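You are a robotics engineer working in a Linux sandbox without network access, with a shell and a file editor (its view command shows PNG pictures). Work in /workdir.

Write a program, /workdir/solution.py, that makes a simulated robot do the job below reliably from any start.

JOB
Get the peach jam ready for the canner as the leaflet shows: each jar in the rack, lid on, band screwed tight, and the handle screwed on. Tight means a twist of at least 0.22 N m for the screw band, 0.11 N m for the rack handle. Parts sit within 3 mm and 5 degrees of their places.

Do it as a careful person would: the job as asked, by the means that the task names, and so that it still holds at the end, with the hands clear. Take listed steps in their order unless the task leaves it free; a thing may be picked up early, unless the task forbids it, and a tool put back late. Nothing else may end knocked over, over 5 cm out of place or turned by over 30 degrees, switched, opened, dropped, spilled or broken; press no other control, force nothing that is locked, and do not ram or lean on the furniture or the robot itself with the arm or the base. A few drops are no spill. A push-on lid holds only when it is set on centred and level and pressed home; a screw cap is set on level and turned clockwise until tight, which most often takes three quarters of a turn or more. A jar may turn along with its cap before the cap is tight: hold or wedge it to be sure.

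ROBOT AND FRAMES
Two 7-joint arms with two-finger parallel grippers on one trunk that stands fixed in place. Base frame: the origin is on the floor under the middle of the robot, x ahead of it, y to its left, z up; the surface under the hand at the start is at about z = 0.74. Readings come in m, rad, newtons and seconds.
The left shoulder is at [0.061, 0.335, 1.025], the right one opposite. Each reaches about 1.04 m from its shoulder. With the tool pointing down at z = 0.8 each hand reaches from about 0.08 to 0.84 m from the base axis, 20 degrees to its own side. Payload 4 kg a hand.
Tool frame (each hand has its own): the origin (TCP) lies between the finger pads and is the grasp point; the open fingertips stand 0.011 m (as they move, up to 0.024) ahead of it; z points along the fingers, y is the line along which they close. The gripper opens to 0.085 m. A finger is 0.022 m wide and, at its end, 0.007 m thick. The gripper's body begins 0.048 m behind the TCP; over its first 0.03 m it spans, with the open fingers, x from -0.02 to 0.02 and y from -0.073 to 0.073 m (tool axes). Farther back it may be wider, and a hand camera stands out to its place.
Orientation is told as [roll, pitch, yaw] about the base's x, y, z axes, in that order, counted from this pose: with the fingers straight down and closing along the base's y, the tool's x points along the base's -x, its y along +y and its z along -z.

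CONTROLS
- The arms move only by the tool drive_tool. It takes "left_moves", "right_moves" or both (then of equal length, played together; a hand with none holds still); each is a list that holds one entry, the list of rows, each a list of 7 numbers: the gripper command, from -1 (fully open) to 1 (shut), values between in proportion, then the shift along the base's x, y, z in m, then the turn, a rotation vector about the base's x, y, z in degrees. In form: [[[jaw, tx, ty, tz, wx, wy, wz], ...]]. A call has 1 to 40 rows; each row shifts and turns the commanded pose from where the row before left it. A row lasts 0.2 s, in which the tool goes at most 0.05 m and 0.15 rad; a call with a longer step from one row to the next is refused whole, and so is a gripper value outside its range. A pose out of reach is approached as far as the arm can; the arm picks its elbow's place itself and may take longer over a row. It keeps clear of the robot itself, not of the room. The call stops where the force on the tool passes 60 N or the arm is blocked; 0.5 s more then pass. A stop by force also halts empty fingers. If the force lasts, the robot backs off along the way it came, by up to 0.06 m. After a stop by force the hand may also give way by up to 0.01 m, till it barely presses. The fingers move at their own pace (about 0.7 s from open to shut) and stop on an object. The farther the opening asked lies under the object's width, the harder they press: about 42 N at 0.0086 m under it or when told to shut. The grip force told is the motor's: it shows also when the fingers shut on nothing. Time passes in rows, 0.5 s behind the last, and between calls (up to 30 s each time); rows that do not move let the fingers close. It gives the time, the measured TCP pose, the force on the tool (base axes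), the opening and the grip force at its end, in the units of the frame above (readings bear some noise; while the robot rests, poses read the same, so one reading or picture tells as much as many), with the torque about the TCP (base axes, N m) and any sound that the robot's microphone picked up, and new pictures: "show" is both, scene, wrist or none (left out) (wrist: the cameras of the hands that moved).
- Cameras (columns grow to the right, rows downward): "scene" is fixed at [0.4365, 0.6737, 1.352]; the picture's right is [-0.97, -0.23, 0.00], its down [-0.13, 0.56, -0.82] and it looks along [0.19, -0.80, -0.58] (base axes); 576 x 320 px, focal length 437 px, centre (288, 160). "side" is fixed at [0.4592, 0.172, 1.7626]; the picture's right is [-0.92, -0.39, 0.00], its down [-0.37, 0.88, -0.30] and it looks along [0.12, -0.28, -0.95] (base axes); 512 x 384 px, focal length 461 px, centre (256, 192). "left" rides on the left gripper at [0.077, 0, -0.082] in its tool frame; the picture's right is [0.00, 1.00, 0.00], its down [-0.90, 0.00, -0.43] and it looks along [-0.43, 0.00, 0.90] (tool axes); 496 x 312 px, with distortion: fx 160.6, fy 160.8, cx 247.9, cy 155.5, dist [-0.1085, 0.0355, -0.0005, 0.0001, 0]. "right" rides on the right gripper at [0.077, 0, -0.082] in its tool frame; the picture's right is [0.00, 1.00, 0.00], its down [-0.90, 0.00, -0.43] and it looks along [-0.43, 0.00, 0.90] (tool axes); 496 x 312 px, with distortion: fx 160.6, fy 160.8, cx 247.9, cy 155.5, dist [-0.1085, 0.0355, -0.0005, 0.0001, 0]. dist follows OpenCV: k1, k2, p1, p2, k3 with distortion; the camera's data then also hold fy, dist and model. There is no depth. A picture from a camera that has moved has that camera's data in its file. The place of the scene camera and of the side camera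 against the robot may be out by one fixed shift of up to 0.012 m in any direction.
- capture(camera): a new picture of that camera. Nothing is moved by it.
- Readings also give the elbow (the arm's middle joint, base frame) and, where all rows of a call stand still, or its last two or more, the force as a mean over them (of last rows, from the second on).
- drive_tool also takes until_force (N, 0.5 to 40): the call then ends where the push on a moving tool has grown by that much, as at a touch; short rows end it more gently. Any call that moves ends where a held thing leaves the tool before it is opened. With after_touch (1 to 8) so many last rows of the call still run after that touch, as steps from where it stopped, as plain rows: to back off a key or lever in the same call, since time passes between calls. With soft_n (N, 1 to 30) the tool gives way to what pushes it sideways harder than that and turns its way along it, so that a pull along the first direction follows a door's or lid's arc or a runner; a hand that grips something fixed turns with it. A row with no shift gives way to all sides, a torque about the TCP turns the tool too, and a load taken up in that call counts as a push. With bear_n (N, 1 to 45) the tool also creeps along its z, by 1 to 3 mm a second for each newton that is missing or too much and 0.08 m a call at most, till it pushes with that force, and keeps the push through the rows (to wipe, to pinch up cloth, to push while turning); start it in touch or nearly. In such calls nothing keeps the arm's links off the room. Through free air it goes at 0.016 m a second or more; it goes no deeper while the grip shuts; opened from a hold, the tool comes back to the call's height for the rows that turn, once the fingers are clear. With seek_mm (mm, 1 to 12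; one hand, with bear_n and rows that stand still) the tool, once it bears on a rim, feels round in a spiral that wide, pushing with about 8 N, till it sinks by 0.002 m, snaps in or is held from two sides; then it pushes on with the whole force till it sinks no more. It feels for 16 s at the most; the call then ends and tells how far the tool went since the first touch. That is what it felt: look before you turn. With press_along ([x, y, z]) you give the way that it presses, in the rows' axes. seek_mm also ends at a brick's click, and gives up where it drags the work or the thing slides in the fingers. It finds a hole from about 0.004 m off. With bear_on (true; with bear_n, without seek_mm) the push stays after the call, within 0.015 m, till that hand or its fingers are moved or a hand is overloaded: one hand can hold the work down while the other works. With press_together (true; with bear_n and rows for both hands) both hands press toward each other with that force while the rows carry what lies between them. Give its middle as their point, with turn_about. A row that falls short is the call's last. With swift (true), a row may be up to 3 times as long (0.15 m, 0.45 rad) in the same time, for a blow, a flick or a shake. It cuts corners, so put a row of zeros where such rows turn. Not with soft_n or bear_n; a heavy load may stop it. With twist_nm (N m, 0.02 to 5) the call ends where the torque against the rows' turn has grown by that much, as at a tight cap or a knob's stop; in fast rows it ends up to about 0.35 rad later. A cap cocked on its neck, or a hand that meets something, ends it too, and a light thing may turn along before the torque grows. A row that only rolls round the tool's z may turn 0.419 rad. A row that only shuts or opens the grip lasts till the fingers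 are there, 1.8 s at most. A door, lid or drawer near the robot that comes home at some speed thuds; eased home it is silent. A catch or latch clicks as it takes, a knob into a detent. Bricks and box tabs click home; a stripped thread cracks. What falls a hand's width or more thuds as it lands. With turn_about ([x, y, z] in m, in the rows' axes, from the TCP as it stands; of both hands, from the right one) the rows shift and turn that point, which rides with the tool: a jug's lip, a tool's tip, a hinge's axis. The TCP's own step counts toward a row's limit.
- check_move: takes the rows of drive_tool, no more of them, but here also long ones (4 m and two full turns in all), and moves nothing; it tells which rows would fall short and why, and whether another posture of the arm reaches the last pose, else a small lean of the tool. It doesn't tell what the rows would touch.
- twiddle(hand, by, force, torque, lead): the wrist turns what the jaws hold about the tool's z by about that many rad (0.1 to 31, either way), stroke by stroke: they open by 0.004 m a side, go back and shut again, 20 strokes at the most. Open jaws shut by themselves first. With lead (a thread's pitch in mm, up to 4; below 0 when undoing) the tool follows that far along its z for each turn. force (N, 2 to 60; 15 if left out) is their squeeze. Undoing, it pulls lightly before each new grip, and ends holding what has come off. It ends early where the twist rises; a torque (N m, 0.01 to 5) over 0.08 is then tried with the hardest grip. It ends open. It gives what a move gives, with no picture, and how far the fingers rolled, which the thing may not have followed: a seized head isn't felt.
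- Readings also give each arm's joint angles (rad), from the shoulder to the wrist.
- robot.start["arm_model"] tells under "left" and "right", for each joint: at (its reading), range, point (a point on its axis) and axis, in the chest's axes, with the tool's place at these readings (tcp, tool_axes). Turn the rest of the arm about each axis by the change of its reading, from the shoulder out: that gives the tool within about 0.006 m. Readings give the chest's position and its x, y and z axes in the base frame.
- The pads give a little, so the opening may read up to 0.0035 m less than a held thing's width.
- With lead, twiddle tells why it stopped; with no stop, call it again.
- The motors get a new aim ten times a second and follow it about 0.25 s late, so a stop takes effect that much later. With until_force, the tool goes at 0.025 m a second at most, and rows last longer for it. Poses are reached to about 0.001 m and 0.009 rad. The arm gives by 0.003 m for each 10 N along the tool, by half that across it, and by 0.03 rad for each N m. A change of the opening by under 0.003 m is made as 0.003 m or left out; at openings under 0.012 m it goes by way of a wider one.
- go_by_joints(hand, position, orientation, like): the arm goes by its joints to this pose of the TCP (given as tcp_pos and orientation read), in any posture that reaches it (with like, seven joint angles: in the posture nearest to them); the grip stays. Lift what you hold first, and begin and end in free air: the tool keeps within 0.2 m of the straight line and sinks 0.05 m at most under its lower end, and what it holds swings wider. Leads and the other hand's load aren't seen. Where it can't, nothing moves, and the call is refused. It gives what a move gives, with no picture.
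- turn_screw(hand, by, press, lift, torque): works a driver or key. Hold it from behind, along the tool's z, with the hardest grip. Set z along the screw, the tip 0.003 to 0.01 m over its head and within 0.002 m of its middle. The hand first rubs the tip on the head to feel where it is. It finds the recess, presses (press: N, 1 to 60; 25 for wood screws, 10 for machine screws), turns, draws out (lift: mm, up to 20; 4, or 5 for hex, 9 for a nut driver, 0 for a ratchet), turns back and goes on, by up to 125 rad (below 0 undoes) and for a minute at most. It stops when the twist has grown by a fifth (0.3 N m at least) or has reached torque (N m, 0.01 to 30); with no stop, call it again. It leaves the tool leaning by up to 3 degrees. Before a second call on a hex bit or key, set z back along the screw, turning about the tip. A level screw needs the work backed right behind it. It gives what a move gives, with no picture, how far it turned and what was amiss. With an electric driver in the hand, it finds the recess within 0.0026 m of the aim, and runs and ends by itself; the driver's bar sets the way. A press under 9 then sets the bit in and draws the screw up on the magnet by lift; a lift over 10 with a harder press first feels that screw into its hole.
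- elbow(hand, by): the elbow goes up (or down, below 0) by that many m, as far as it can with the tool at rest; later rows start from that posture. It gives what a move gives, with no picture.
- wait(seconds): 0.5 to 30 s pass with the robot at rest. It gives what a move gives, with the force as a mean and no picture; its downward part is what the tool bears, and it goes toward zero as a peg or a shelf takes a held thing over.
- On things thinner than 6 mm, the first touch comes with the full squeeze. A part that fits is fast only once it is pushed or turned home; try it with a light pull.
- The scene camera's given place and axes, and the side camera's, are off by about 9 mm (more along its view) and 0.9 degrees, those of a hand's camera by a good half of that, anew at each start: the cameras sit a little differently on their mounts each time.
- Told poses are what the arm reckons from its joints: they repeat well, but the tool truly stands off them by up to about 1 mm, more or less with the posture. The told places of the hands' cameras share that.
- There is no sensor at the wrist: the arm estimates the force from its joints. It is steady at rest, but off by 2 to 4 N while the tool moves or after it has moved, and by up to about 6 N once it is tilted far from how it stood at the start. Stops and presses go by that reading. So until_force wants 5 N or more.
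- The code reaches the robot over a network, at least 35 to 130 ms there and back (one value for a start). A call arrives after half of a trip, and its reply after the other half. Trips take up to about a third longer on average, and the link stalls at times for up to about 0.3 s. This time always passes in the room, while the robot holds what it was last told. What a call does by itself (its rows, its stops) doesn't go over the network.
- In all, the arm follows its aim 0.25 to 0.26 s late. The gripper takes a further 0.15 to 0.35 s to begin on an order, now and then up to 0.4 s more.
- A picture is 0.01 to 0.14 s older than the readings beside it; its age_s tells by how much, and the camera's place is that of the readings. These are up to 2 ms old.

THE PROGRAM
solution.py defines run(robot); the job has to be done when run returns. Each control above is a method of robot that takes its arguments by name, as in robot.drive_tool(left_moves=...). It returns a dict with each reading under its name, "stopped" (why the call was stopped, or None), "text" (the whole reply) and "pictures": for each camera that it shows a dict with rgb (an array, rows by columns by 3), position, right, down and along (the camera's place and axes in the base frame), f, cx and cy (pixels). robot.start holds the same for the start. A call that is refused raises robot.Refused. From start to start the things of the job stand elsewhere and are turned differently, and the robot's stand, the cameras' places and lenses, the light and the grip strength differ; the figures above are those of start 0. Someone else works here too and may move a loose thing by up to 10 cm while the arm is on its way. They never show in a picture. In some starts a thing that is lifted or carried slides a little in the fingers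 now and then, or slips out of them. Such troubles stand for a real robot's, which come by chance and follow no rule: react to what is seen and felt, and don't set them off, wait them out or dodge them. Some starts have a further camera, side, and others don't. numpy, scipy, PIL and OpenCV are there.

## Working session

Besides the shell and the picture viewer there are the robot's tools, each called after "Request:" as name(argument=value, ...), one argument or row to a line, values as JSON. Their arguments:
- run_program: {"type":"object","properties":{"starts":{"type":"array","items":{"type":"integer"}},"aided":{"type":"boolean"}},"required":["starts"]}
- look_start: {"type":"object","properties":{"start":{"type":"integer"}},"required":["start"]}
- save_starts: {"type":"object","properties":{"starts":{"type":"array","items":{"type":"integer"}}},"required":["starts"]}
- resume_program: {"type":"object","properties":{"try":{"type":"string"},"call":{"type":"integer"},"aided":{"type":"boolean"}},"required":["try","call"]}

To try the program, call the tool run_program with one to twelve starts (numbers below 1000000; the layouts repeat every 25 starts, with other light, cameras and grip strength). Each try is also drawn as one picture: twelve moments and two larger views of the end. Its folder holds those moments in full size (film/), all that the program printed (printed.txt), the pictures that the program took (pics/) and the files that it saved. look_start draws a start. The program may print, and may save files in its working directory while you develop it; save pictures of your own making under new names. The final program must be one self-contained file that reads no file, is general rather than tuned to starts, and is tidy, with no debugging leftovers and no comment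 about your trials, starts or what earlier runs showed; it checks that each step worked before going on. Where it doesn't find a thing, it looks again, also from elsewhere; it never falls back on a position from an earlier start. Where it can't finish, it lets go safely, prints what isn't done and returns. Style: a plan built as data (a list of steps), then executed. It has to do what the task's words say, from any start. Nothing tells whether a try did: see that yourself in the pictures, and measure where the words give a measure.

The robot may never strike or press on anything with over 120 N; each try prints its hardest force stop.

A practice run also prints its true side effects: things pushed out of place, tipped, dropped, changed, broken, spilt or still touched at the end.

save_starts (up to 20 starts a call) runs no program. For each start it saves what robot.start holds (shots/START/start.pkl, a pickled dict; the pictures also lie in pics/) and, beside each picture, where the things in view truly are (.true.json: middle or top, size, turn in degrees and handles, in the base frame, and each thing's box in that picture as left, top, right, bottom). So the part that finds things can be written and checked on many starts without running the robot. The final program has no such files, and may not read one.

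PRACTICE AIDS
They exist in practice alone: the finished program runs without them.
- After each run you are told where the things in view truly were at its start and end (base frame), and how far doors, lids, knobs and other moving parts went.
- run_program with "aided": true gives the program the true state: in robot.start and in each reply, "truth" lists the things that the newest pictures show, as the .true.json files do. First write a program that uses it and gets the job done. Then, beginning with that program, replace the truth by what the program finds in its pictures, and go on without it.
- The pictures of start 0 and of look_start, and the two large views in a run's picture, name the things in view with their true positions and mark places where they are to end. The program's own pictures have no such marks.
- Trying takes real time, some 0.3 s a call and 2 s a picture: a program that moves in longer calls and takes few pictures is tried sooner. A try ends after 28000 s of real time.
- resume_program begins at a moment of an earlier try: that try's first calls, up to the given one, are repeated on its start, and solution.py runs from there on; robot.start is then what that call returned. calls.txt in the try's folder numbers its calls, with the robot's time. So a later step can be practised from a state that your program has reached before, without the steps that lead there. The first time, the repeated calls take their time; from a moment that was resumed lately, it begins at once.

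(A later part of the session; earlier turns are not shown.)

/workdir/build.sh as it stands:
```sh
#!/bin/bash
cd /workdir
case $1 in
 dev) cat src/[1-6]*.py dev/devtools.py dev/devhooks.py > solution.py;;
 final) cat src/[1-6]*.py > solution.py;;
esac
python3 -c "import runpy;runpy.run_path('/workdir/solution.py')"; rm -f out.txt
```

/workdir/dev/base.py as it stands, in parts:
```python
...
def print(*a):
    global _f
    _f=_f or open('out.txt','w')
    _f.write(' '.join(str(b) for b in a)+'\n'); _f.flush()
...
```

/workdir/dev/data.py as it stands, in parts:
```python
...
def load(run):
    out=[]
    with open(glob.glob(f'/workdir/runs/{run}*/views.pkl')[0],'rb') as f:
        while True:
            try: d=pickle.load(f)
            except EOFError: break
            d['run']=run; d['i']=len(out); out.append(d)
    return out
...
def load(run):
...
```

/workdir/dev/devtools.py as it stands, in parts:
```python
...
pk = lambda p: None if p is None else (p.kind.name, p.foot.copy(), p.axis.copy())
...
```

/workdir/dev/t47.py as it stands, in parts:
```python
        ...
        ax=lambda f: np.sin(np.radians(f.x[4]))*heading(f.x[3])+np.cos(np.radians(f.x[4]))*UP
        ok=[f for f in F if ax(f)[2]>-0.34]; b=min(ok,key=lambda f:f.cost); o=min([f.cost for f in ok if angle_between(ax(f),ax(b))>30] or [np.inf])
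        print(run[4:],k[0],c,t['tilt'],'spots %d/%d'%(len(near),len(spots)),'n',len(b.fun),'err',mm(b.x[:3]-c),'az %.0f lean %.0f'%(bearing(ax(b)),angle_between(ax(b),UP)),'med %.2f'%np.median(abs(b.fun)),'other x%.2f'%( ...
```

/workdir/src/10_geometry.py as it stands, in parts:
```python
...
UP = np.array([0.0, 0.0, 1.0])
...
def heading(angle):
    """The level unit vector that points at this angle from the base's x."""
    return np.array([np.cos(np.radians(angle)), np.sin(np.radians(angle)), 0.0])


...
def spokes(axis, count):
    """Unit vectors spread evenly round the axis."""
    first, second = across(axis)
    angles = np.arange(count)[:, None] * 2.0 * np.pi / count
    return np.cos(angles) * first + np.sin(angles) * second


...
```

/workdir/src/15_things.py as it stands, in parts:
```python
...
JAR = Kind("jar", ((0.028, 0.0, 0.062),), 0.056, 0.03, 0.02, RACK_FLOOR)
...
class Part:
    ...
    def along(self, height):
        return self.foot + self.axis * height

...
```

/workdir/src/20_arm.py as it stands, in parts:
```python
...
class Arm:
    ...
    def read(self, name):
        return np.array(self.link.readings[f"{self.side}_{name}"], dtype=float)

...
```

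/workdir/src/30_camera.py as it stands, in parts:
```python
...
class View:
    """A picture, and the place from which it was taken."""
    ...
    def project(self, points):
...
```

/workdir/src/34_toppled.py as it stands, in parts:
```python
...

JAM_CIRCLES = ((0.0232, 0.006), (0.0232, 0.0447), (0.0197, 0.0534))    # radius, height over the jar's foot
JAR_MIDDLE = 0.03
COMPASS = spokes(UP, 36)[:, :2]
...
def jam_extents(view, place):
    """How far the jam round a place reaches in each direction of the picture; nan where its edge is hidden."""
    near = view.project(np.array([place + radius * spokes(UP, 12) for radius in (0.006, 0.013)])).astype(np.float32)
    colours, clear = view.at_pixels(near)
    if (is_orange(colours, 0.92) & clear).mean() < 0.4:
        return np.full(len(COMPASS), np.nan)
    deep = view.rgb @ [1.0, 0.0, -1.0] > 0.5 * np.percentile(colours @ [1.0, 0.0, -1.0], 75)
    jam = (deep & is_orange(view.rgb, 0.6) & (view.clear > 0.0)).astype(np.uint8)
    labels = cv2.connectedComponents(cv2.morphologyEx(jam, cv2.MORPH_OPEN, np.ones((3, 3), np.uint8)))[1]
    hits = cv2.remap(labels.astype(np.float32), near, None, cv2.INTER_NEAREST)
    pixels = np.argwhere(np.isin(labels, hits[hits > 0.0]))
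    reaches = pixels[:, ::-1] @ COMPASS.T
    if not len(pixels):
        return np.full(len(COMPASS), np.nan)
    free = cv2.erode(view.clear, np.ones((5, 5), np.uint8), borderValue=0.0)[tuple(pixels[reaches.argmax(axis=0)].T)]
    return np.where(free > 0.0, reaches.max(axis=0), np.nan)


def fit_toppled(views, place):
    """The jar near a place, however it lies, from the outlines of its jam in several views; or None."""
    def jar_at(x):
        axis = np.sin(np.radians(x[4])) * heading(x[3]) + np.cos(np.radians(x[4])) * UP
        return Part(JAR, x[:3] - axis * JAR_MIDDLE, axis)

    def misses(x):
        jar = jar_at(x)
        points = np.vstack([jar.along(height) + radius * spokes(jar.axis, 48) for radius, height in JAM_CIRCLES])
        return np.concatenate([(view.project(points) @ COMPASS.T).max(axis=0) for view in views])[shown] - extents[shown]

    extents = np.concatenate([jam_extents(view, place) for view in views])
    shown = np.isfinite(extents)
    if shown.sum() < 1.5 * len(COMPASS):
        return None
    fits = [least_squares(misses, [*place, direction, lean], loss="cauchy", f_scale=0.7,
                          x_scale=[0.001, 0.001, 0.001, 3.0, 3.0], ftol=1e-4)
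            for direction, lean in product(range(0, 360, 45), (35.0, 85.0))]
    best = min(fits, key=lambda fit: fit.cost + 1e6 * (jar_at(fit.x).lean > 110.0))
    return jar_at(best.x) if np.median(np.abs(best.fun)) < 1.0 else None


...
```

```bash
cd /workdir/dev; cat > t51.py <<'EOF'
from t44 import *
import pickle as pk
from scipy.sparse import lil_matrix
GS=pk.load(open('/tmp/gs.pkl','rb'))
for g in GS:
    V=[]
    for d in g['V']: v=View.__new__(View); v.__dict__=d; V.append(v)
    g['V']=V
def axis(az,L): L=np.radians(L); return np.sin(L)*heading(az)+np.cos(L)*UP
def miss(g,C,mid,ax,sw,E=None):
    E=np.concatenate(g['E'] if E is None else E); p=Part(JAR,mid-ax*0.031,ax)
    pts=np.vstack([p.along(h)+r*spokes(ax,48) for r,h in C])
    m=np.concatenate([(v.project(pts)@COMPASS.T).max(axis=0) for v in g['V']])+sw-E
    return m[np.isfinite(E)]
def calib(G,C0,swell,E=None):
    n=2*len(C0)
    def res(x):
        C=x[:n].reshape(-1,2); out=[]
        for i,g in enumerate(G):
            y=x[n+6*i:n+6*i+6]
            out+= [miss(g,C,g['c']+y[:3],axis(y[3],y[4]),y[5]*swell),y[:3]/0.0007,[(y[4]-g['tilt'])/1.0,y[5]*0.1]]
        return np.concatenate(out)
    x0=np.concatenate([np.ravel(C0)]+[[0,0,0,g['az'],g['tilt'],0] for g in G])
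    sizes=[np.isfinite(g['E']).sum()+5 for g in G]; S=lil_matrix((sum(sizes),len(x0))); S[:,:n]=1; a=0
    for i,s in enumerate(sizes): S[a:a+s,n+6*i:n+6*i+6]=1; a+=s
    r=least_squares(res,x0,jac_sparsity=S,loss='soft_l1',f_scale=0.7,x_scale=[0.001]*n+[.001,.001,.001,3,3,0.5]*len(G),max_nfev=40,diff_step=None)
    C=r.x[:n].reshape(-1,2); print('C',(C*1e3).round(1).tolist(),'med',np.median(abs(r.fun)).round(3),'swell',r.x[n+5::6].round(1))
    return C
def judge(G,C,swell,fs=0.7):
    out=[]
    for g in G:
        costs=[]
        for az,L in ((g['az'],g['tilt']),(g['az']+180,180-g['tilt'])):
            f=least_squares(lambda y:np.append(miss(g,C,y[:3],axis(y[3],y[4]),y[5]*swell),y[5]*0.5),[*g['c'],az,L,0],loss='cauchy',f_scale=fs,x_scale=[.001]*3+[3,3,0.5],ftol=1e-4)
            costs.append(f.cost)
        out.append(costs[1]/costs[0])
    print('   ratios',np.round(out,2).tolist(),'min %.2f'%min(out))
if __name__=='__main__':
    G=[g for g in GS if g['tilt']<150]
    judge(GS,np.array(JAM_CIRCLES)+[0,0.001],0)
    judge(GS,np.array(JAM_CIRCLES)+[0,0.001],1)
    for sw in (0,1):
        C=calib(G,np.array(JAM_CIRCLES)+[0,0.001],sw); judge(GS,C,sw)
EOF
time python3 t51.py
```

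```text
   ratios [2.22, 1.15, 1.92, 2.4, 1.67, 1.35, 1.23, 1.19, 1.58, 1.05, 1.05, 1.08, 1.15, 2.36, 1.27, 1.22, 0.99, 1.08, 1.59, 1.47, 1.7, 1.93, 1.63, 1.68, 1.66, 1.56, 1.6, 1.49, 1.71, 1.63] min 0.99
   ratios [2.22, 1.25, 1.99, 2.64, 1.75, 1.67, 1.5, 1.53, 1.91, 1.06, 1.05, 1.09, 1.31, 2.33, 1.53, 1.47, 1.17, 1.09, 1.78, 1.53, 1.78, 2.09, 1.84, 1.95, 1.85, 1.89, 1.97, 1.84, 1.71, 2.15] min 1.05
C [[22.4, 6.3], [23.5, 41.0], [18.8, 53.7]] med 0.426 swell [0. 0. 0. 0. 0. 0. 0. 0. 0. 0. 0. 0. 0. 0. 0. 0. 0. 0. 0. 0. 0. 0. 0. 0. 0. 0.]
   ratios [1.7, 1.28, 1.54, 1.62, 1.92, 1.65, 1.51, 1.53, 1.93, 0.86, 0.88, 0.85, 1.42, 1.81, 1.63, 1.52, 1.12, 0.92, 2.02, 1.66, 1.36, 1.98, 2.02, 2.03, 1.9, 2.01, 2.12, 1.89, 1.62, 2.21] min 0.85
C [[19.9, 8.5], [20.1, 41.4], [16.6, 51.1]] med 0.367 swell [3.4 1.9 3.6 3.5 2.8 2.5 2.3 2.3 2.8 2.1 3.4 2.3 2.3 2.2 2.8 2.9 3.5 3.  2.9 2.8 3.  2.8 2.7 2.8 3.4 2.9]
   ratios [2.33, 1.37, 2.62, 3.21, 1.99, 1.74, 1.67, 1.75, 2.21, 1.02, 1.03, 1.04, 1.56, 2.31, 1.81, 1.65, 1.29, 1.08, 2.07, 1.78, 1.81, 2.24, 2.14, 2.15, 2.06, 2.19, 2.34, 2.04, 1.95, 2.28] min 1.02
real	0m14.970s
user	0m14.534s
sys	0m0.298s
```

```bash
cd /workdir; python3 - <<'EOF'
import re
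p='src/34_toppled.py'; s=open(p).read()
s=s.replace("JAM_CIRCLES = ((0.0232, 0.006), (0.0232, 0.0447), (0.0197, 0.0534))    # radius, height over the jar's foot",
"JAM_CIRCLES = ((0.0199, 0.0075), (0.0201, 0.0404), (0.0166, 0.0501))    # radius, height over the jar's foot\nJAM_FRINGE = 2.5    # pixels by which the jam's rounded, blurred outline stands out from these circles")
s=s.replace("""    reaches = pixels[:, ::-1] @ COMPASS.T
    if not len(pixels):
        return np.full(len(COMPASS), np.nan)
""","""    if not len(pixels):
        return np.full(len(COMPASS), np.nan)
    reaches = pixels[:, ::-1] @ COMPASS.T
""")
s=s.replace("""        return np.concatenate([(view.project(points) @ COMPASS.T).max(axis=0) for view in views])[shown] - extents[shown]
""","""        reaches = np.concatenate([(view.project(points) @ COMPASS.T).max(axis=0) for view in views])
        return np.append((reaches + x[5] - extents)[shown], x[5] - JAM_FRINGE)
""")
s=s.replace("""least_squares(misses, [*place, direction, lean], loss="cauchy", f_scale=0.7,
                          x_scale=[0.001, 0.001, 0.001, 3.0, 3.0], ftol=1e-4)""","""least_squares(misses, [*place, direction, lean, JAM_FRINGE], loss="cauchy", f_scale=0.7,
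                          x_scale=[0.001, 0.001, 0.001, 3.0, 3.0, 0.5], ftol=1e-4)""")
s=s.replace("lean > 110.0","lean > 135.0")
open(p,'w').write(s)
EOF
./build.sh dev; cd dev; sed -i 's/ax(f)\[2\]>-0.34/ax(f)[2]>-0.707/' t47.py; python3 t47.py $(cd ../runs; ls -d 037_* 038_*) 2>&1 | grep -v ' 180 spots' | sed 's/spots.* err/err/; s/start//' | cut -c1-110
```

```text
153 s [0.501 0.302 0.772] 90 err [-0.3 -1.0 1.6] az 80 lean 85 med 0.38 other x1.75 1.7s 
153 s [0.674 0.309 0.771] 83 err [1.2 -0.8 1.2] az 166 lean 84 med 0.52 other x1.38 1.7s 
153 s [0.501 0.302 0.772] 90 err [-0.4 -1.3 2.0] az 80 lean 85 med 0.52 other x1.38 1.9s 
153 s [0.674 0.309 0.771] 83 err [1.3 -0.8 2.5] az 168 lean 85 med 0.54 other x1.34 2.0s 
153 s [0.501 0.302 0.772] 90 err [-1.2 -1.6 2.2] az 81 lean 85 med 0.49 other x1.56 1.4s 
153 c [0.674 0.309 0.771] 83 err [1.1 -0.5 1.6] az 166 lean 84 med 0.32 other x2.33 1.0s 
153 c [0.501 0.302 0.772] 90 err [-0.9 -0.9 4.0] az 78 lean 85 med 0.65 other x1.32 1.0s 
153 c [0.501 0.302 0.772] 90 err [-1.1 -1.0 4.1] az 82 lean 90 med 0.47 other x1.38 0.9s 
162 s [0.738 0.239 0.767] 90 err [-0.4 0.3 1.9] az 94 lean 88 med 0.54 other x1.30 1.7s 
162 c [0.738 0.239 0.767] 90 err [-0.4 0.8 2.5] az 95 lean 89 med 0.34 other x2.62 0.8s 
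164 s [0.769 0.455 0.768] 90 err [-0.1 -1.0 3.4] az 133 lean 92 med 0.32 other x2.12 1.9s 
164 c [0.769 0.455 0.768] 90 err [-0.1 -0.1 2.6] az 134 lean 91 med 0.28 other x3.25 1.1s 
164 s [0.675 0.412 0.772] 90 err [0.3 -1.0 1.9] az 138 lean 91 med 0.41 other x1.55 2.1s 
164 s [0.675 0.412 0.772] 90 err [0.6 -1.4 2.0] az 138 lean 92 med 0.39 other x1.80 1.3s 
164 s [0.675 0.412 0.772] 90 err [0.7 -0.9 1.3] az 139 lean 90 med 0.46 other x1.56 2.3s 
164 c [0.675 0.412 0.772] 90 err [0.5 -0.8 2.4] az 138 lean 89 med 0.39 other x2.00 0.8s 
178 s [0.512 0.285 0.773] 88 err [1.4 2.1 0.9] az 71 lean 89 med 0.61 other x1.08 1.7s 
178 c [0.512 0.285 0.773] 88 err [0.5 -1.0 3.0] az -109 lean 83 med 0.44 other x1.68 0.8s 
178 s [0.513 0.334 0.772] 90 err [2.9 2.7 1.6] az 53 lean 90 med 0.64 other x1.05 1.5s 
178 c [0.513 0.334 0.772] 90 err [0.2 -0.7 2.9] az -128 lean 86 med 0.36 other x1.74 0.8s 
178 s [0.584 0.391 0.772] 90 err [0.5 0.4 2.1] az 103 lean 81 med 0.50 other x1.39 2.2s 
178 c [0.584 0.391 0.772] 90 err [-0.1 0.6 2.3] az 105 lean 88 med 0.34 other x1.77 0.9s 
178 s [0.624 0.238 0.773] 110 err [0.3 -0.1 2.2] az -55 lean 107 med 0.53 other x1.55 1.8s 
178 c [0.624 0.238 0.773] 110 err [0.4 -0.5 0.7] az -55 lean 111 med 0.40 other x2.14 1.0s 
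038_178 close [0.603 0.305 0.775] too few
180 s [0.498 0.272 0.773] 88 err [-0.8 0.1 1.6] az 98 lean 82 med 0.58 other x1.30 1.8s 
180 c [0.498 0.272 0.773] 88 err [-0.3 0.4 4.3] az 101 lean 90 med 0.33 other x1.62 0.8s 
180 s [0.426 0.309 0.771] 83 err [0.1 -1.6 -0.2] az -33 lean 96 med 0.50 other x1.25 1.7s 
180 c [0.426 0.309 0.771] 83 err [-0.6 -0.6 1.5] az -37 lean 83 med 0.42 other x2.18 0.9s 
180 s [0.534 0.263 0.771] 90 err [-1.2 0.4 3.2] az 130 lean 85 med 0.49 other x1.20 1.6s 
180 c [0.534 0.263 0.771] 90 err [-0.7 -0.0 3.0] az 132 lean 88 med 0.31 other x1.84 0.8s 
180 s [0.588 0.207 0.772] 90 err [-0.0 -0.2 2.7] az 128 lean 87 med 0.49 other x1.39 1.8s 
180 c [0.588 0.207 0.772] 90 err [-0.4 0.1 2.0] az 129 lean 88 med 0.42 other x1.74 0.8s 
180 s [0.618 0.19  0.772] 90 err [0.4 -0.7 2.9] az 72 lean 88 med 0.51 other x1.41 1.7s 
180 c [0.618 0.19  0.772] 90 err [0.1 -0.7 3.6] az 72 lean 88 med 0.42 other x1.34 0.9s 
038_180 close [0.593 0.253 0.775] too few
187 s [0.546 0.245 0.772] 90 err [-0.4 0.7 4.0] az 111 lean 83 med 0.53 other x1.13 1.3s 
187 c [0.546 0.245 0.772] 90 err [0.2 0.2 3.0] az 113 lean 86 med 0.30 other x2.01 0.7s 
187 s [0.572 0.177 0.772] 90 err [-0.5 0.1 2.1] az 113 lean 83 med 0.57 other x1.24 2.2s 
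187 c [0.572 0.177 0.772] 90 err [0.7 -0.0 2.1] az 115 lean 87 med 0.31 other x1.79 0.7s 
187 s [0.514 0.083 0.768] 90 err [-1.8 -1.5 2.5] az -15 lean 93 med 0.55 other x1.22 1.3s 
187 c [0.514 0.083 0.768] 90 err [0.3 -1.5 0.5] az -12 lean 91 med 0.32 other x1.84 0.7s 
187 c [0.56  0.152 0.772] 90 err [0.4 -1.1 1.2] az -179 lean 86 med 0.33 other x2.25 0.9s 
187 s [0.591 0.27  0.773] 87 err [0.8 0.2 1.5] az 57 lean 88 med 0.46 other x1.25 1.5s 
187 c [0.591 0.27  0.773] 87 err [0.9 -0.2 1.3] az 56 lean 87 med 0.24 other x2.16 0.8s 
187 s [0.601 0.249 0.772] 90 err [-0.3 -0.2 2.3] az 115 lean 87 med 0.57 other x1.25 1.7s 
187 c [0.601 0.249 0.772] 90 err [0.0 -0.3 2.2] az 115 lean 88 med 0.29 other x2.21 0.8s 
187 s [0.67  0.226 0.771] 90 err [1.3 -0.6 2.4] az 57 lean 88 med 0.52 other x1.23 1.5s 
187 c [0.67  0.226 0.771] 90 err [1.4 -0.7 2.3] az 56 lean 88 med 0.30 other x2.06 0.8s 
189 s [0.589 0.3   0.772] 90 err [-0.7 -0.2 2.5] az 114 lean 86 med 0.54 other x1.46 1.7s 
189 c [0.589 0.3   0.772] 90 err [-1.0 -0.0 3.5] az 114 lean 86 med 0.29 other x2.21 0.7s 
189 s [0.68  0.298 0.771] 90 err [0.9 0.2 4.0] az -163 lean 91 med 0.52 other x1.31 1.8s 
189 c [0.68  0.298 0.771] 90 err [-0.2 -0.2 2.7] az -162 lean 87 med 0.33 other x2.41 0.7s 
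189 s [0.652 0.408 0.772] 90 err [1.8 0.4 4.0] az -168 lean 92 med 0.48 other x1.15 1.9s 
189 c [0.652 0.408 0.772] 90 err [0.3 0.5 2.4] az -168 lean 88 med 0.30 other x2.08 0.8s 
189 s [0.773 0.279 0.771] 105 err [1.1 0.1 2.3] az 43 lean 92 med 0.57 other x1.28 1.6s 
189 c [0.773 0.279 0.771] 105 err [1.1 -0.0 1.5] az 41 lean 104 med 0.41 other x1.83 0.9s 
189 c [0.608 0.305 0.771] 90 err [-0.7 -0.1 2.4] az 180 lean 86 med 0.31 other x2.32 0.9s 
```

```bash
cd /workdir/dev; cat > t52.py <<'EOF'
from t51 import *
G=[g for g in GS if g['tilt']<150]
def test(C,fr):
    R=[];E=[];S=[]
    for g in G:
        fs=[]
        for az,L in ((g['az'],g['tilt']),(g['az']+180,180-g['tilt'])):
            fs.append(least_squares(lambda y:np.append(miss(g,C,y[:3],axis(y[3],y[4]),y[5]),y[5]-fr),[*g['c'],az,L,fr],loss='cauchy',f_scale=0.7,x_scale=[.001]*3+[3,3,0.5],ftol=1e-4))
        R.append(fs[1].cost/fs[0].cost); E.append([*(1e3*(fs[0].x[:3]-g['c'])),fs[0].x[4]-g['tilt']]); S.append(fs[0].x[5])
    print((C*1e3).round(1).tolist(),'ratio',np.sort(R)[:4].round(2),'err',np.mean(E,0).round(1),np.std(E,0).round(1),'sw %.1f'%np.mean(S))
A=np.array([[19.9,8.5],[20.1,41.4],[16.6,51.1]])*1e-3
for d in (0,0.5,1,1.5,2):
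    test(A+np.array([[d,-d],[d,0],[d,d]])*1e-3,2.5-0.7*d)
for d in (1,1.5):
    test(A+np.array([[d,-d],[d,d],[d,d]])*1e-3,2.5-0.7*d)
    test(A+np.array([[d,-d],[d,0],[d-0.6,d]])*1e-3,2.5-0.7*d)
    test(A+np.array([[d+.3,-d],[d,0],[d,d]])*1e-3,2.5-0.7*d)
EOF
python3 t52.py
```

```text
[[19.9, 8.5], [20.1, 41.4], [16.6, 51.1]] ratio [1.3  1.38 1.58 1.67] err [ 0.1 -0.3  2.4 -1.6] [0.6 0.6 0.9 2. ] sw 2.8
[[20.4, 8.0], [20.6, 41.4], [17.1, 51.6]] ratio [1.3  1.4  1.56 1.65] err [ 0.1 -0.3  2.4 -1.4] [0.6 0.6 0.9 2. ] sw 2.2
[[20.9, 7.5], [21.1, 41.4], [17.6, 52.1]] ratio [1.29 1.41 1.52 1.61] err [ 0.1 -0.3  2.3 -1.3] [0.6 0.6 0.9 2.1] sw 1.7
[[21.4, 7.0], [21.6, 41.4], [18.1, 52.6]] ratio [1.27 1.41 1.48 1.56] err [ 0.1 -0.3  2.3 -1.2] [0.6 0.6 0.9 2.1] sw 1.1
[[21.9, 6.5], [22.1, 41.4], [18.6, 53.1]] ratio [1.26 1.41 1.44 1.51] err [ 0.1 -0.3  2.3 -1.1] [0.6 0.6 0.9 2.1] sw 0.5
[[20.9, 7.5], [21.1, 42.4], [17.6, 52.1]] ratio [1.27 1.39 1.52 1.61] err [ 0.1 -0.3  2.3 -1.2] [0.6 0.6 0.9 2.1] sw 1.7
[[20.9, 7.5], [21.1, 41.4], [17.0, 52.1]] ratio [1.35 1.47 1.6  1.71] err [ 0.  -0.2  2.3 -2.2] [0.7 0.6 0.9 2. ] sw 1.8
[[21.2, 7.5], [21.1, 41.4], [17.6, 52.1]] ratio [1.31 1.44 1.52 1.63] err [ 0.  -0.2  2.3 -2. ] [0.6 0.6 0.9 2.1] sw 1.6
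[[21.4, 7.0], [21.6, 42.9], [18.1, 52.6]] ratio [1.26 1.37 1.49 1.57] err [ 0.1 -0.3  2.3 -1. ] [0.6 0.6 0.9 2.1] sw 1.1
[[21.4, 7.0], [21.6, 41.4], [17.5, 52.6]] ratio [1.35 1.49 1.57 1.66] err [ 0.  -0.2  2.3 -2.1] [0.7 0.6 0.9 2. ] sw 1.2
[[21.7, 7.0], [21.6, 41.4], [18.1, 52.6]] ratio [1.29 1.44 1.48 1.58] err [ 0.  -0.2  2.3 -1.8] [0.6 0.6 0.9 2.1] sw 1.0
```

```bash
cd /workdir; python3 - <<'EOF'
p='src/34_toppled.py'; s=open(p).read()
s=s.replace("((0.0199, 0.0075), (0.0201, 0.0404), (0.0166, 0.0501))","((0.0209, 0.0075), (0.0211, 0.0414), (0.017, 0.0521))")
s=s.replace("JAM_FRINGE = 2.5    # pixels by which the jam's rounded, blurred outline stands out from these circles",
"JAM_FRINGE = 1.8    # pixels by which the jam's rounded, blurred outline stands out from these circles\nJAM_RISE = 0.002 * UP    # the outline seems this much higher than it is")
s=s.replace("(view.project(points) @ COMPASS.T).max(axis=0) for view in views])\n","(view.project(points + JAM_RISE) @ COMPASS.T).max(axis=0) for view in views])\n")
open(p,'w').write(s)
EOF
./build.sh dev; cd dev; python3 t47.py 037_start153 038_start178 038_start180 2>&1 | grep -v ' 180 spots' | grep ' c ' | sed 's/spots.* err/err/; s/start//' | cut -c1-110; cd ..; cat src/10_geometry.py src/15_things.py
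```

```text
153 c [0.674 0.309 0.771] 83 err [1.8 -0.7 -0.6] az 166 lean 83 med 0.34 other x2.25 0.9s 
153 c [0.501 0.302 0.772] 90 err [-0.5 -1.6 2.1] az 76 lean 84 med 0.66 other x1.30 1.1s 
153 c [0.501 0.302 0.772] 90 err [-1.1 -1.7 2.2] az 82 lean 90 med 0.47 other x1.46 0.9s 
178 c [0.512 0.285 0.773] 88 err [0.8 -0.3 1.0] az -108 lean 83 med 0.46 other x1.72 0.8s 
178 c [0.513 0.334 0.772] 90 err [0.7 -0.1 0.6] az -128 lean 85 med 0.39 other x1.77 1.0s 
178 c [0.584 0.391 0.772] 90 err [0.1 -0.1 0.2] az 105 lean 86 med 0.29 other x1.86 0.9s 
178 c [0.624 0.238 0.773] 110 err [-0.0 0.1 -0.7] az -55 lean 110 med 0.42 other x2.21 1.2s 
180 c [0.498 0.272 0.773] 88 err [-0.1 -0.4 2.2] az 101 lean 89 med 0.38 other x1.63 0.9s 
180 c [0.426 0.309 0.771] 83 err [-1.2 -0.2 -0.8] az -37 lean 83 med 0.44 other x2.26 1.2s 
180 c [0.534 0.263 0.771] 90 err [-0.2 -0.6 0.8] az 132 lean 88 med 0.31 other x1.96 0.9s 
180 c [0.588 0.207 0.772] 90 err [0.0 -0.5 -0.1] az 128 lean 88 med 0.38 other x1.85 0.9s 
180 c [0.618 0.19  0.772] 90 err [-0.1 -1.4 1.4] az 72 lean 87 med 0.47 other x1.41 0.8s 
"""Get four jars of jam ready for the canner: jars into the rack, lids on, bands tight, handle on.

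Lengths are in metres and angles in degrees, in the robot's base frame.
"""
from dataclasses import dataclass, field
from functools import lru_cache
from itertools import chain, product

import cv2
import numpy as np
from scipy.optimize import least_squares
from scipy.spatial.transform import Rotation

UP = np.array([0.0, 0.0, 1.0])


class Trouble(Exception):
    """A step did not work out as it should."""


# ---------------------------------------------------------------------------
# Geometry
# ---------------------------------------------------------------------------

def unit(vector):
    return vector / np.linalg.norm(vector, axis=-1, keepdims=True)


def heading(angle):
    """The level unit vector that points at this angle from the base's x."""
    return np.array([np.cos(np.radians(angle)), np.sin(np.radians(angle)), 0.0])


def bearing(vector):
    return float(np.degrees(np.arctan2(vector[1], vector[0])))


def wrapped(angle, period=360.0):
    return (angle + period / 2) % period - period / 2


def apart(a, b):
    """The distance of two points as seen from above."""
    return float(np.hypot(a[0] - b[0], a[1] - b[1]))


def at_height(point, z):
    return np.array([point[0], point[1], z])


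def angle_between(a, b):
    return float(np.degrees(np.arccos(np.clip(unit(a) @ unit(b), -1.0, 1.0))))


def across(axis):
    """Two unit vectors square to the axis and to each other."""
    first = unit(np.cross(axis, np.eye(3)[np.argmin(np.abs(axis))]))
    return first, np.cross(axis, first)


def spokes(axis, count):
    """Unit vectors spread evenly round the axis."""
    first, second = across(axis)
    angles = np.arange(count)[:, None] * 2.0 * np.pi / count
    return np.cos(angles) * first + np.sin(angles) * second


def spin(angle):
    """The turn about the vertical, as a matrix."""
    return Rotation.from_euler("z", angle, degrees=True).as_matrix()


FINGERS_DOWN = np.diag([-1.0, 1.0, -1.0])


@lru_cache(maxsize=20000)
def tool_axes(yaw, tilt=0.0, roll=0.0):
    """The tool's axes: leaning toward its camera by tilt, sideways by roll, then turned by yaw."""
    return Rotation.from_euler("ZXY", [yaw, roll, -tilt], degrees=True).as_matrix() @ FINGERS_DOWN


@dataclass
class Pose:
    """A pose of the tool. The yaw is not wrapped, so it also tells how far the wrist is wound."""
    point: np.ndarray
    yaw: float
    tilt: float = 0.0
    roll: float = 0.0

    @classmethod
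    def putting(cls, local, place, yaw, tilt=0.0, roll=0.0):
        """The pose that brings a point, given in the tool's frame, to a place."""
        return cls(place - tool_axes(yaw, tilt, roll) @ np.asarray(local), yaw, tilt, roll)

    @classmethod
    def from_axes(cls, point, axes, near_yaw):
        """The pose with these axes whose yaw lies nearest to near_yaw."""
        yaw, roll, pitch = Rotation.from_matrix(axes @ FINGERS_DOWN).as_euler("ZXY", degrees=True).tolist()
        return cls(point, float(near_yaw + wrapped(yaw - near_yaw)), -pitch, roll)

    @property
    def angles(self):
        return np.array([self.yaw, self.tilt, self.roll])

    @property
    def axes(self):
        return tool_axes(self.yaw, self.tilt, self.roll)

    def to_base(self, local):
        return self.point + np.asarray(local) @ self.axes.T

    def shifted(self, shift):
        return Pose(self.point + shift, self.yaw, self.tilt, self.roll)

    def raised(self, height):
        return self.shifted(UP * height)

    def raised_to(self, z):
        return self.raised(max(z - self.point[2], 0.0))

    def backed(self, distance):
        return self.shifted(-distance * self.axes[:, 2])

    def tipped(self, angle):
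        return Pose(self.point, self.yaw, self.tilt + angle, self.roll)

    def turned(self, angle, centre):
        """This pose after a turn about the vertical through centre."""
        return Pose(centre + spin(angle) @ (self.point - centre), self.yaw + angle, self.tilt, self.roll)


@dataclass
class Box:
    centre: np.ndarray
    half: np.ndarray
    axes: np.ndarray

    @property
    def extent(self):
        return float(np.linalg.norm(self.half))

    def gap(self, points):
        """The signed distance of the nearest of the points."""
        over = np.abs((points - self.centre) @ self.axes) - self.half
        return float((np.linalg.norm(np.maximum(over, 0.0), axis=1) + np.minimum(over.max(axis=1), 0.0)).min())


@dataclass
class Cylinder:
    centre: np.ndarray
    radius: float
    half: float
    axis: np.ndarray

    @classmethod
    def standing(cls, place, radius, foot, top):
        return cls(at_height(place, (foot + top) / 2), radius, (top - foot) / 2, UP)

    @property
    def extent(self):
        return float(np.hypot(self.radius, self.half))

    def gap(self, points):
        """The signed distance of the nearest of the points."""
        offset = points - self.centre
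        along = offset @ self.axis
        out = np.sqrt(np.maximum((offset ** 2).sum(axis=1) - along ** 2, 0.0)) - self.radius
        up = np.abs(along) - self.half
        return float((np.hypot(np.maximum(out, 0.0), np.maximum(up, 0.0))
                      + np.minimum(np.maximum(out, up), 0.0)).min())


# ---------------------------------------------------------------------------
# The hand's shape
# ---------------------------------------------------------------------------

MAX_OPENING = 0.085
FINGER_HALF_WIDTH = 0.011
FINGER_ROOM = 0.014    # how much wider than a part the fingers open round it
WRIST_BEHIND = 0.31
CAMERA_PLACE = np.array([0.077, 0.0, -0.0815])
CAMERA_AXES = np.array([[0.0, 1.0, 0.0], [-0.9027, 0.0, -0.4303], [-0.4303, 0.0, 0.9027]]).T


def tips_ahead(opening):
    """How far the fingertips stand ahead of the TCP at this opening."""
    return float(np.interp(opening, [0.006, 0.03, 0.05, 0.06, 0.072, 0.085],
                           [0.0241, 0.0234, 0.0209, 0.0188, 0.0155, 0.0106]))


def gripper_spans(opening):
    """The fingers and the palm as boxes in the tool's frame, each as its (x, y, z) ranges."""
    h, tip = opening / 2, tips_ahead(opening)
    finger = [((-0.011, 0.011), (h, h + 0.008), (tip - 0.038, tip)),
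              ((-0.014, 0.014), (h, h + 0.018), (tip - 0.052, tip - 0.034)),
              ((-0.014, 0.014), (h + 0.012, h + 0.032), (tip - 0.068, tip - 0.043)),
              ((-0.014, 0.014), (0.03, max(h + 0.032, 0.068)), (-0.09, tip - 0.068))]
    mirrored = [(x, (-y[1], -y[0]), z) for x, y, z in finger]
    return np.array(finger + mirrored + [((-0.02, 0.02), (-0.04, 0.04), (-0.09, -0.046))])


def hand_spans(opening):
    """The gripper's boxes, and those of its knuckles, its plug and the camera."""
    h, tip = opening / 2, tips_ahead(opening)
    return np.vstack([gripper_spans(opening),
                      [((-0.0195, 0.0195), (h * 0.6, h + 0.014), (tip - 0.06, tip - 0.039)),
                       ((-0.0195, 0.0195), (-h - 0.014, -h * 0.6), (tip - 0.06, tip - 0.039)),
                       ((-0.058, -0.03), (-0.02, 0.02), (-0.112, -0.072)),
                       ((0.03, 0.08), (-0.008, 0.008), (-0.125, -0.09)),
                       ((0.068, 0.1), (-0.014, 0.014), (-0.112, -0.072)),
                       ((0.03, 0.08), (-0.046, 0.046), (-0.165, -0.122))]])


WRIST = Cylinder(np.array([0.0, 0.0, -0.22]), 0.042, 0.135, UP)


@lru_cache(maxsize=64)
def hand_points(opening):
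    """Points on the hand's surface, in the tool's frame."""
    clouds = []
    for span in hand_spans(opening):
        pitch = 0.006 if span[2, 1] > 0 else 0.012
        ticks = [np.linspace(lo, hi, int(np.ceil((hi - lo) / pitch)) + 1) for lo, hi in span]
        grid = np.stack(np.meshgrid(*ticks), axis=-1).reshape(-1, 3)
        clouds.append(grid[((grid == span[:, 0]) | (grid == span[:, 1])).any(axis=1)])
    clouds.append([WRIST.centre + WRIST.radius * heading(a) + UP * z
                   for a in range(0, 360, 30) for z in np.linspace(-WRIST.half, WRIST.half, 12)])
    return np.vstack(clouds)


def hand_solids(pose, opening):
    boxes = [Box(pose.to_base(span.mean(axis=1)), np.ptp(span, axis=1) / 2, pose.axes)
             for span in hand_spans(opening)]
    return boxes + [Cylinder(pose.to_base(WRIST.centre), WRIST.radius, WRIST.half, pose.axes[:, 2])]


def room_around(points, solids, enough):
    """The room between the points and the solids, counted up to enough."""
    room = enough
    for solid in solids:
        near = points[((points - solid.centre) ** 2).sum(axis=1) < (solid.extent + max(room, 0.0)) ** 2]
        if len(near):
            room = min(room, solid.gap(near))
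    return room


def clearance(pose, opening, solids, enough=0.01):
    """The room between the hand at this pose and the solids."""
    return room_around(pose.to_base(hand_points(round(opening, 3))), solids, enough)


# ---------------------------------------------------------------------------
# The things on the table
# ---------------------------------------------------------------------------

TABLE = 0.74
TRAY_FLOOR = TABLE + 0.004
TRAY_RIM = TABLE + 0.01
BOARD_FLOOR = TABLE + 0.008
BOARD_RIM = TABLE + 0.013
PEG_TOP = TABLE + 0.021
RACK_FLOOR = TABLE + 0.009
RING_TOP = TABLE + 0.033
BOSS_TOP = TABLE + 0.021
STUD_TOP = TABLE + 0.033
JAR_TOP = RACK_FLOOR + 0.062


@dataclass(frozen=True)
class Kind:
    """A kind of part: a stack of cylinders, each as (radius, from, to) along the axis from its foot."""
    name: str
    profile: tuple
    width: float          # where the fingers take it
    grip_height: float    # of the fingertips over its foot
    squeeze: float        # how far under its width the jaws are sent
    seat: float           # the height of its foot when it has been set in its place

    @property
    def height(self):
        return self.profile[-1][2]

    @property
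    def opening(self):
        return self.width + FINGER_ROOM


JAR = Kind("jar", ((0.028, 0.0, 0.062),), 0.056, 0.03, 0.02, RACK_FLOOR)
LID = Kind("lid", ((0.0255, 0.0, 0.004),), 0.051, -0.002, 0.004, JAR_TOP - 0.002)
BAND = Kind("band", ((0.0285, 0.0, 0.014),), 0.057, 0.002, 0.006, JAR_TOP - 0.004)
STUD = Kind("stud", ((0.003, 0.0, STUD_TOP - BOSS_TOP),), 0.006, 0.0025, 0.006, BOSS_TOP)
HANDLE = Kind("handle", ((0.01, 0.0, 0.003), (0.0065, 0.003, 0.017), (0.003, 0.017, 0.096), (0.016, 0.096, 0.114)),
              0.006, 0.066, 0.01, BOSS_TOP + 0.003)


@dataclass(eq=False)
class Part:
    kind: Kind
    foot: np.ndarray
    axis: np.ndarray = field(default_factory=UP.copy)

    def along(self, height):
        return self.foot + self.axis * height

    @property
    def top(self):
        return self.along(self.kind.height)

    @property
    def lean(self):
        return angle_between(self.axis, UP)

    def solids(self):
        return [Cylinder(self.along((low + high) / 2), radius, (high - low) / 2, self.axis)
                for radius, low, high in self.kind.profile]

    def points(self):
        """Points on the part's surface."""
        return np.vstack([self.along(height) + radius * spokes(self.axis, 16)
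                          for radius, low, high in self.kind.profile
                          for height in np.linspace(low, high, 2 + int((high - low) / 0.012))])

    def in_tool(self, pose):
        return Part(self.kind, (self.foot - pose.point) @ pose.axes, self.axis @ pose.axes)

    def in_base(self, pose):
        return Part(self.kind, pose.to_base(self.foot), pose.axes @ self.axis)

    def upright_at(self, place, yaw):
        """For a part given in the tool's frame: the tool's pose that stands it on a place."""
        tilt = np.degrees(np.arctan2(-self.axis[0], -self.axis[2]))
        return Pose.putting(self.foot, place, yaw, float(tilt), float(np.degrees(np.arcsin(self.axis[1]))))


@dataclass
class Rack:
    centre: np.ndarray
    yaw: float

    RADIUS = 0.096
    HOLE_RADIUS = 0.0036
    HOLE_CIRCLES = ((0.024, 8), (0.044, 12), (0.064, 20), (0.083, 24))

    def ring(self, slot):
        return self.centre + 0.0594 * heading(self.yaw + 45.0 + 90.0 * slot)

    def holes(self):
        return np.array([self.centre + radius * heading(self.yaw + 360.0 * k / count)
                         for radius, count in self.HOLE_CIRCLES for k in range(count)])

    def rings(self):
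        return [Cylinder.standing(self.ring(slot), 0.0325, TABLE, RING_TOP) for slot in range(4)]

    def disc(self):
        return Cylinder.standing(self.centre, self.RADIUS, TABLE, RACK_FLOOR)


@dataclass
class Board:
    centre: np.ndarray
    yaw: float

    HALF = 0.125
    PITCH = 0.078

    def cell(self, ahead, left):
        return self.centre + spin(self.yaw) @ [ahead * self.PITCH, left * self.PITCH, 0.0]

    def pegs(self):
        """Where the lids rest."""
        return [self.cell(ahead, left) for ahead, left in product((-1, 0), (0, 1))]

    def covers(self, point):
        return bool(np.abs((point - self.centre) @ spin(self.yaw))[:2].max() < self.HALF)

    def floor(self):
        return Box(at_height(self.centre, TABLE), np.array([self.HALF, self.HALF, BOARD_FLOOR - TABLE]), spin(self.yaw))

    def solids(self):
        """The rim, the corner posts, the lids' pegs and the handle's pin."""
        sides = [self.yaw + 90.0 * k for k in range(4)]
        rim = [Box(at_height(self.centre + 0.1225 * heading(side), TABLE),
                   np.array([0.0025, self.HALF, BOARD_RIM - TABLE]), spin(side)) for side in sides]
        posts = [Cylinder.standing(self.centre + 0.1715 * heading(side + 45.0), 0.0045, TABLE, TABLE + 0.026)
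                 for side in sides]
        pegs = [Cylinder.standing(peg, 0.013, TABLE, PEG_TOP) for peg in self.pegs()]
        return rim + posts + pegs + [Cylinder.standing(self.cell(1, -1), 0.002, TABLE, PEG_TOP)]


LEAFLET_HALF = 0.21


def leaflet_solid(middle, facing):
    """The leaflet, leaning back from the middle of its lower edge."""
    axes = spin(facing) @ Rotation.from_euler("y", 32.0, degrees=True).as_matrix()
    half = np.array([0.03, LEAFLET_HALF + 0.005, 0.165])
    return Box(middle + axes @ (half * [1.0, 0.0, 1.0]), half, axes)


class Scene:
    """What is known of the table."""

    def __init__(self):
        self.rack = None
        self.board = None
        self.leaflet = None
        self.loose = []
        self.strays = []
        self.stacks = [[] for _ in range(4)]
        self.mounted = []
        self.stands = []    # where the jars stood on their tray

    def parts(self, kind):
        return [part for part in self.loose if part.kind is kind]

    def toppled(self):
        return [jar for jar in self.parts(JAR) if jar.lean > 10.0]

    def placed(self):
        return [part for stack in self.stacks for part in stack] + self.mounted

    def missing(self, kind):
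        """How many parts of this kind are neither in their places nor known to lie about."""
        return (1 if kind is HANDLE else 4) - sum(part.kind is kind for part in self.loose + self.placed())

    def loose_near(self, part):
        """The loose parts that take up some of the same room as this one."""
        return [other for other in self.loose if room_around(part.points(), other.solids(), 0.0) < -0.003
                or apart(part.foot, other.foot) < 0.02]

    def is_open_table(self, point, margin=0.015):
        """Whether a loose thing may lie at this point: on the table, and neither in the rack nor on the leaflet."""
        if self.leaflet:
            ahead, aside, _ = (at_height(point, TABLE) - self.leaflet.centre) @ self.leaflet.axes
            if ahead > -self.leaflet.half[0] and abs(aside) < self.leaflet.half[1] + 0.05:
                return False
        return 0.3 < point[0] < 1.0 and abs(point[1]) < 0.62 and apart(point, self.rack.centre) > Rack.RADIUS + margin

    def floor_at(self, point):
        if self.rack and apart(point, self.rack.centre) < Rack.RADIUS:
            return RACK_FLOOR
        return BOARD_FLOOR if self.board and self.board.covers(point) else TABLE

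    def rest_for(self, kind, point):
        """The height at which a loose part is likely to stand at this point."""
        if kind is LID and self.board and any(apart(point, peg) < 0.016 for peg in self.board.pegs()):
            return PEG_TOP
        return max(self.floor_at(point), TRAY_FLOOR if kind is JAR else TABLE)

    def is_unusual(self, part):
        """Whether this is a lid off the board's pegs, or a handle that stands off its pin."""
        if part.kind is HANDLE:
            return part.lean < 20.0 and not (self.board and apart(part.foot, self.board.cell(1, -1)) < 0.015)
        return part.kind is LID and part.foot[2] < PEG_TOP

    def without_jars(self, views):
        """The views, with the jars that are known left out."""
        for view in views:
            view.hide([part for part in self.loose + self.placed() if part.kind is JAR])
        return views

    def floors(self):
        table = Box(np.array([0.7, 0.0, TABLE - 0.1]), np.array([0.5, 1.0, 0.1]), np.eye(3))
        return [table] + ([self.rack.disc()] if self.rack else []) + ([self.board.floor()] if self.board else [])

    def solids(self, but=()):
        parts = self.loose + self.strays + self.placed()
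        solids = [solid for part in parts if part not in but for solid in part.solids()]
        solids += self.rack.rings() if self.rack else []
        solids += self.board.solids() if self.board else []
        return solids + ([self.leaflet] if self.leaflet else [])

    def move_rack(self, rack):
        """Take note of where the rack is now; what stands in it goes along."""
        for part in self.placed():
            offset = spin(rack.yaw - self.rack.yaw) @ (part.foot - self.rack.centre)
            part.foot = at_height(rack.centre + offset, part.foot[2])
        self.rack = rack
```

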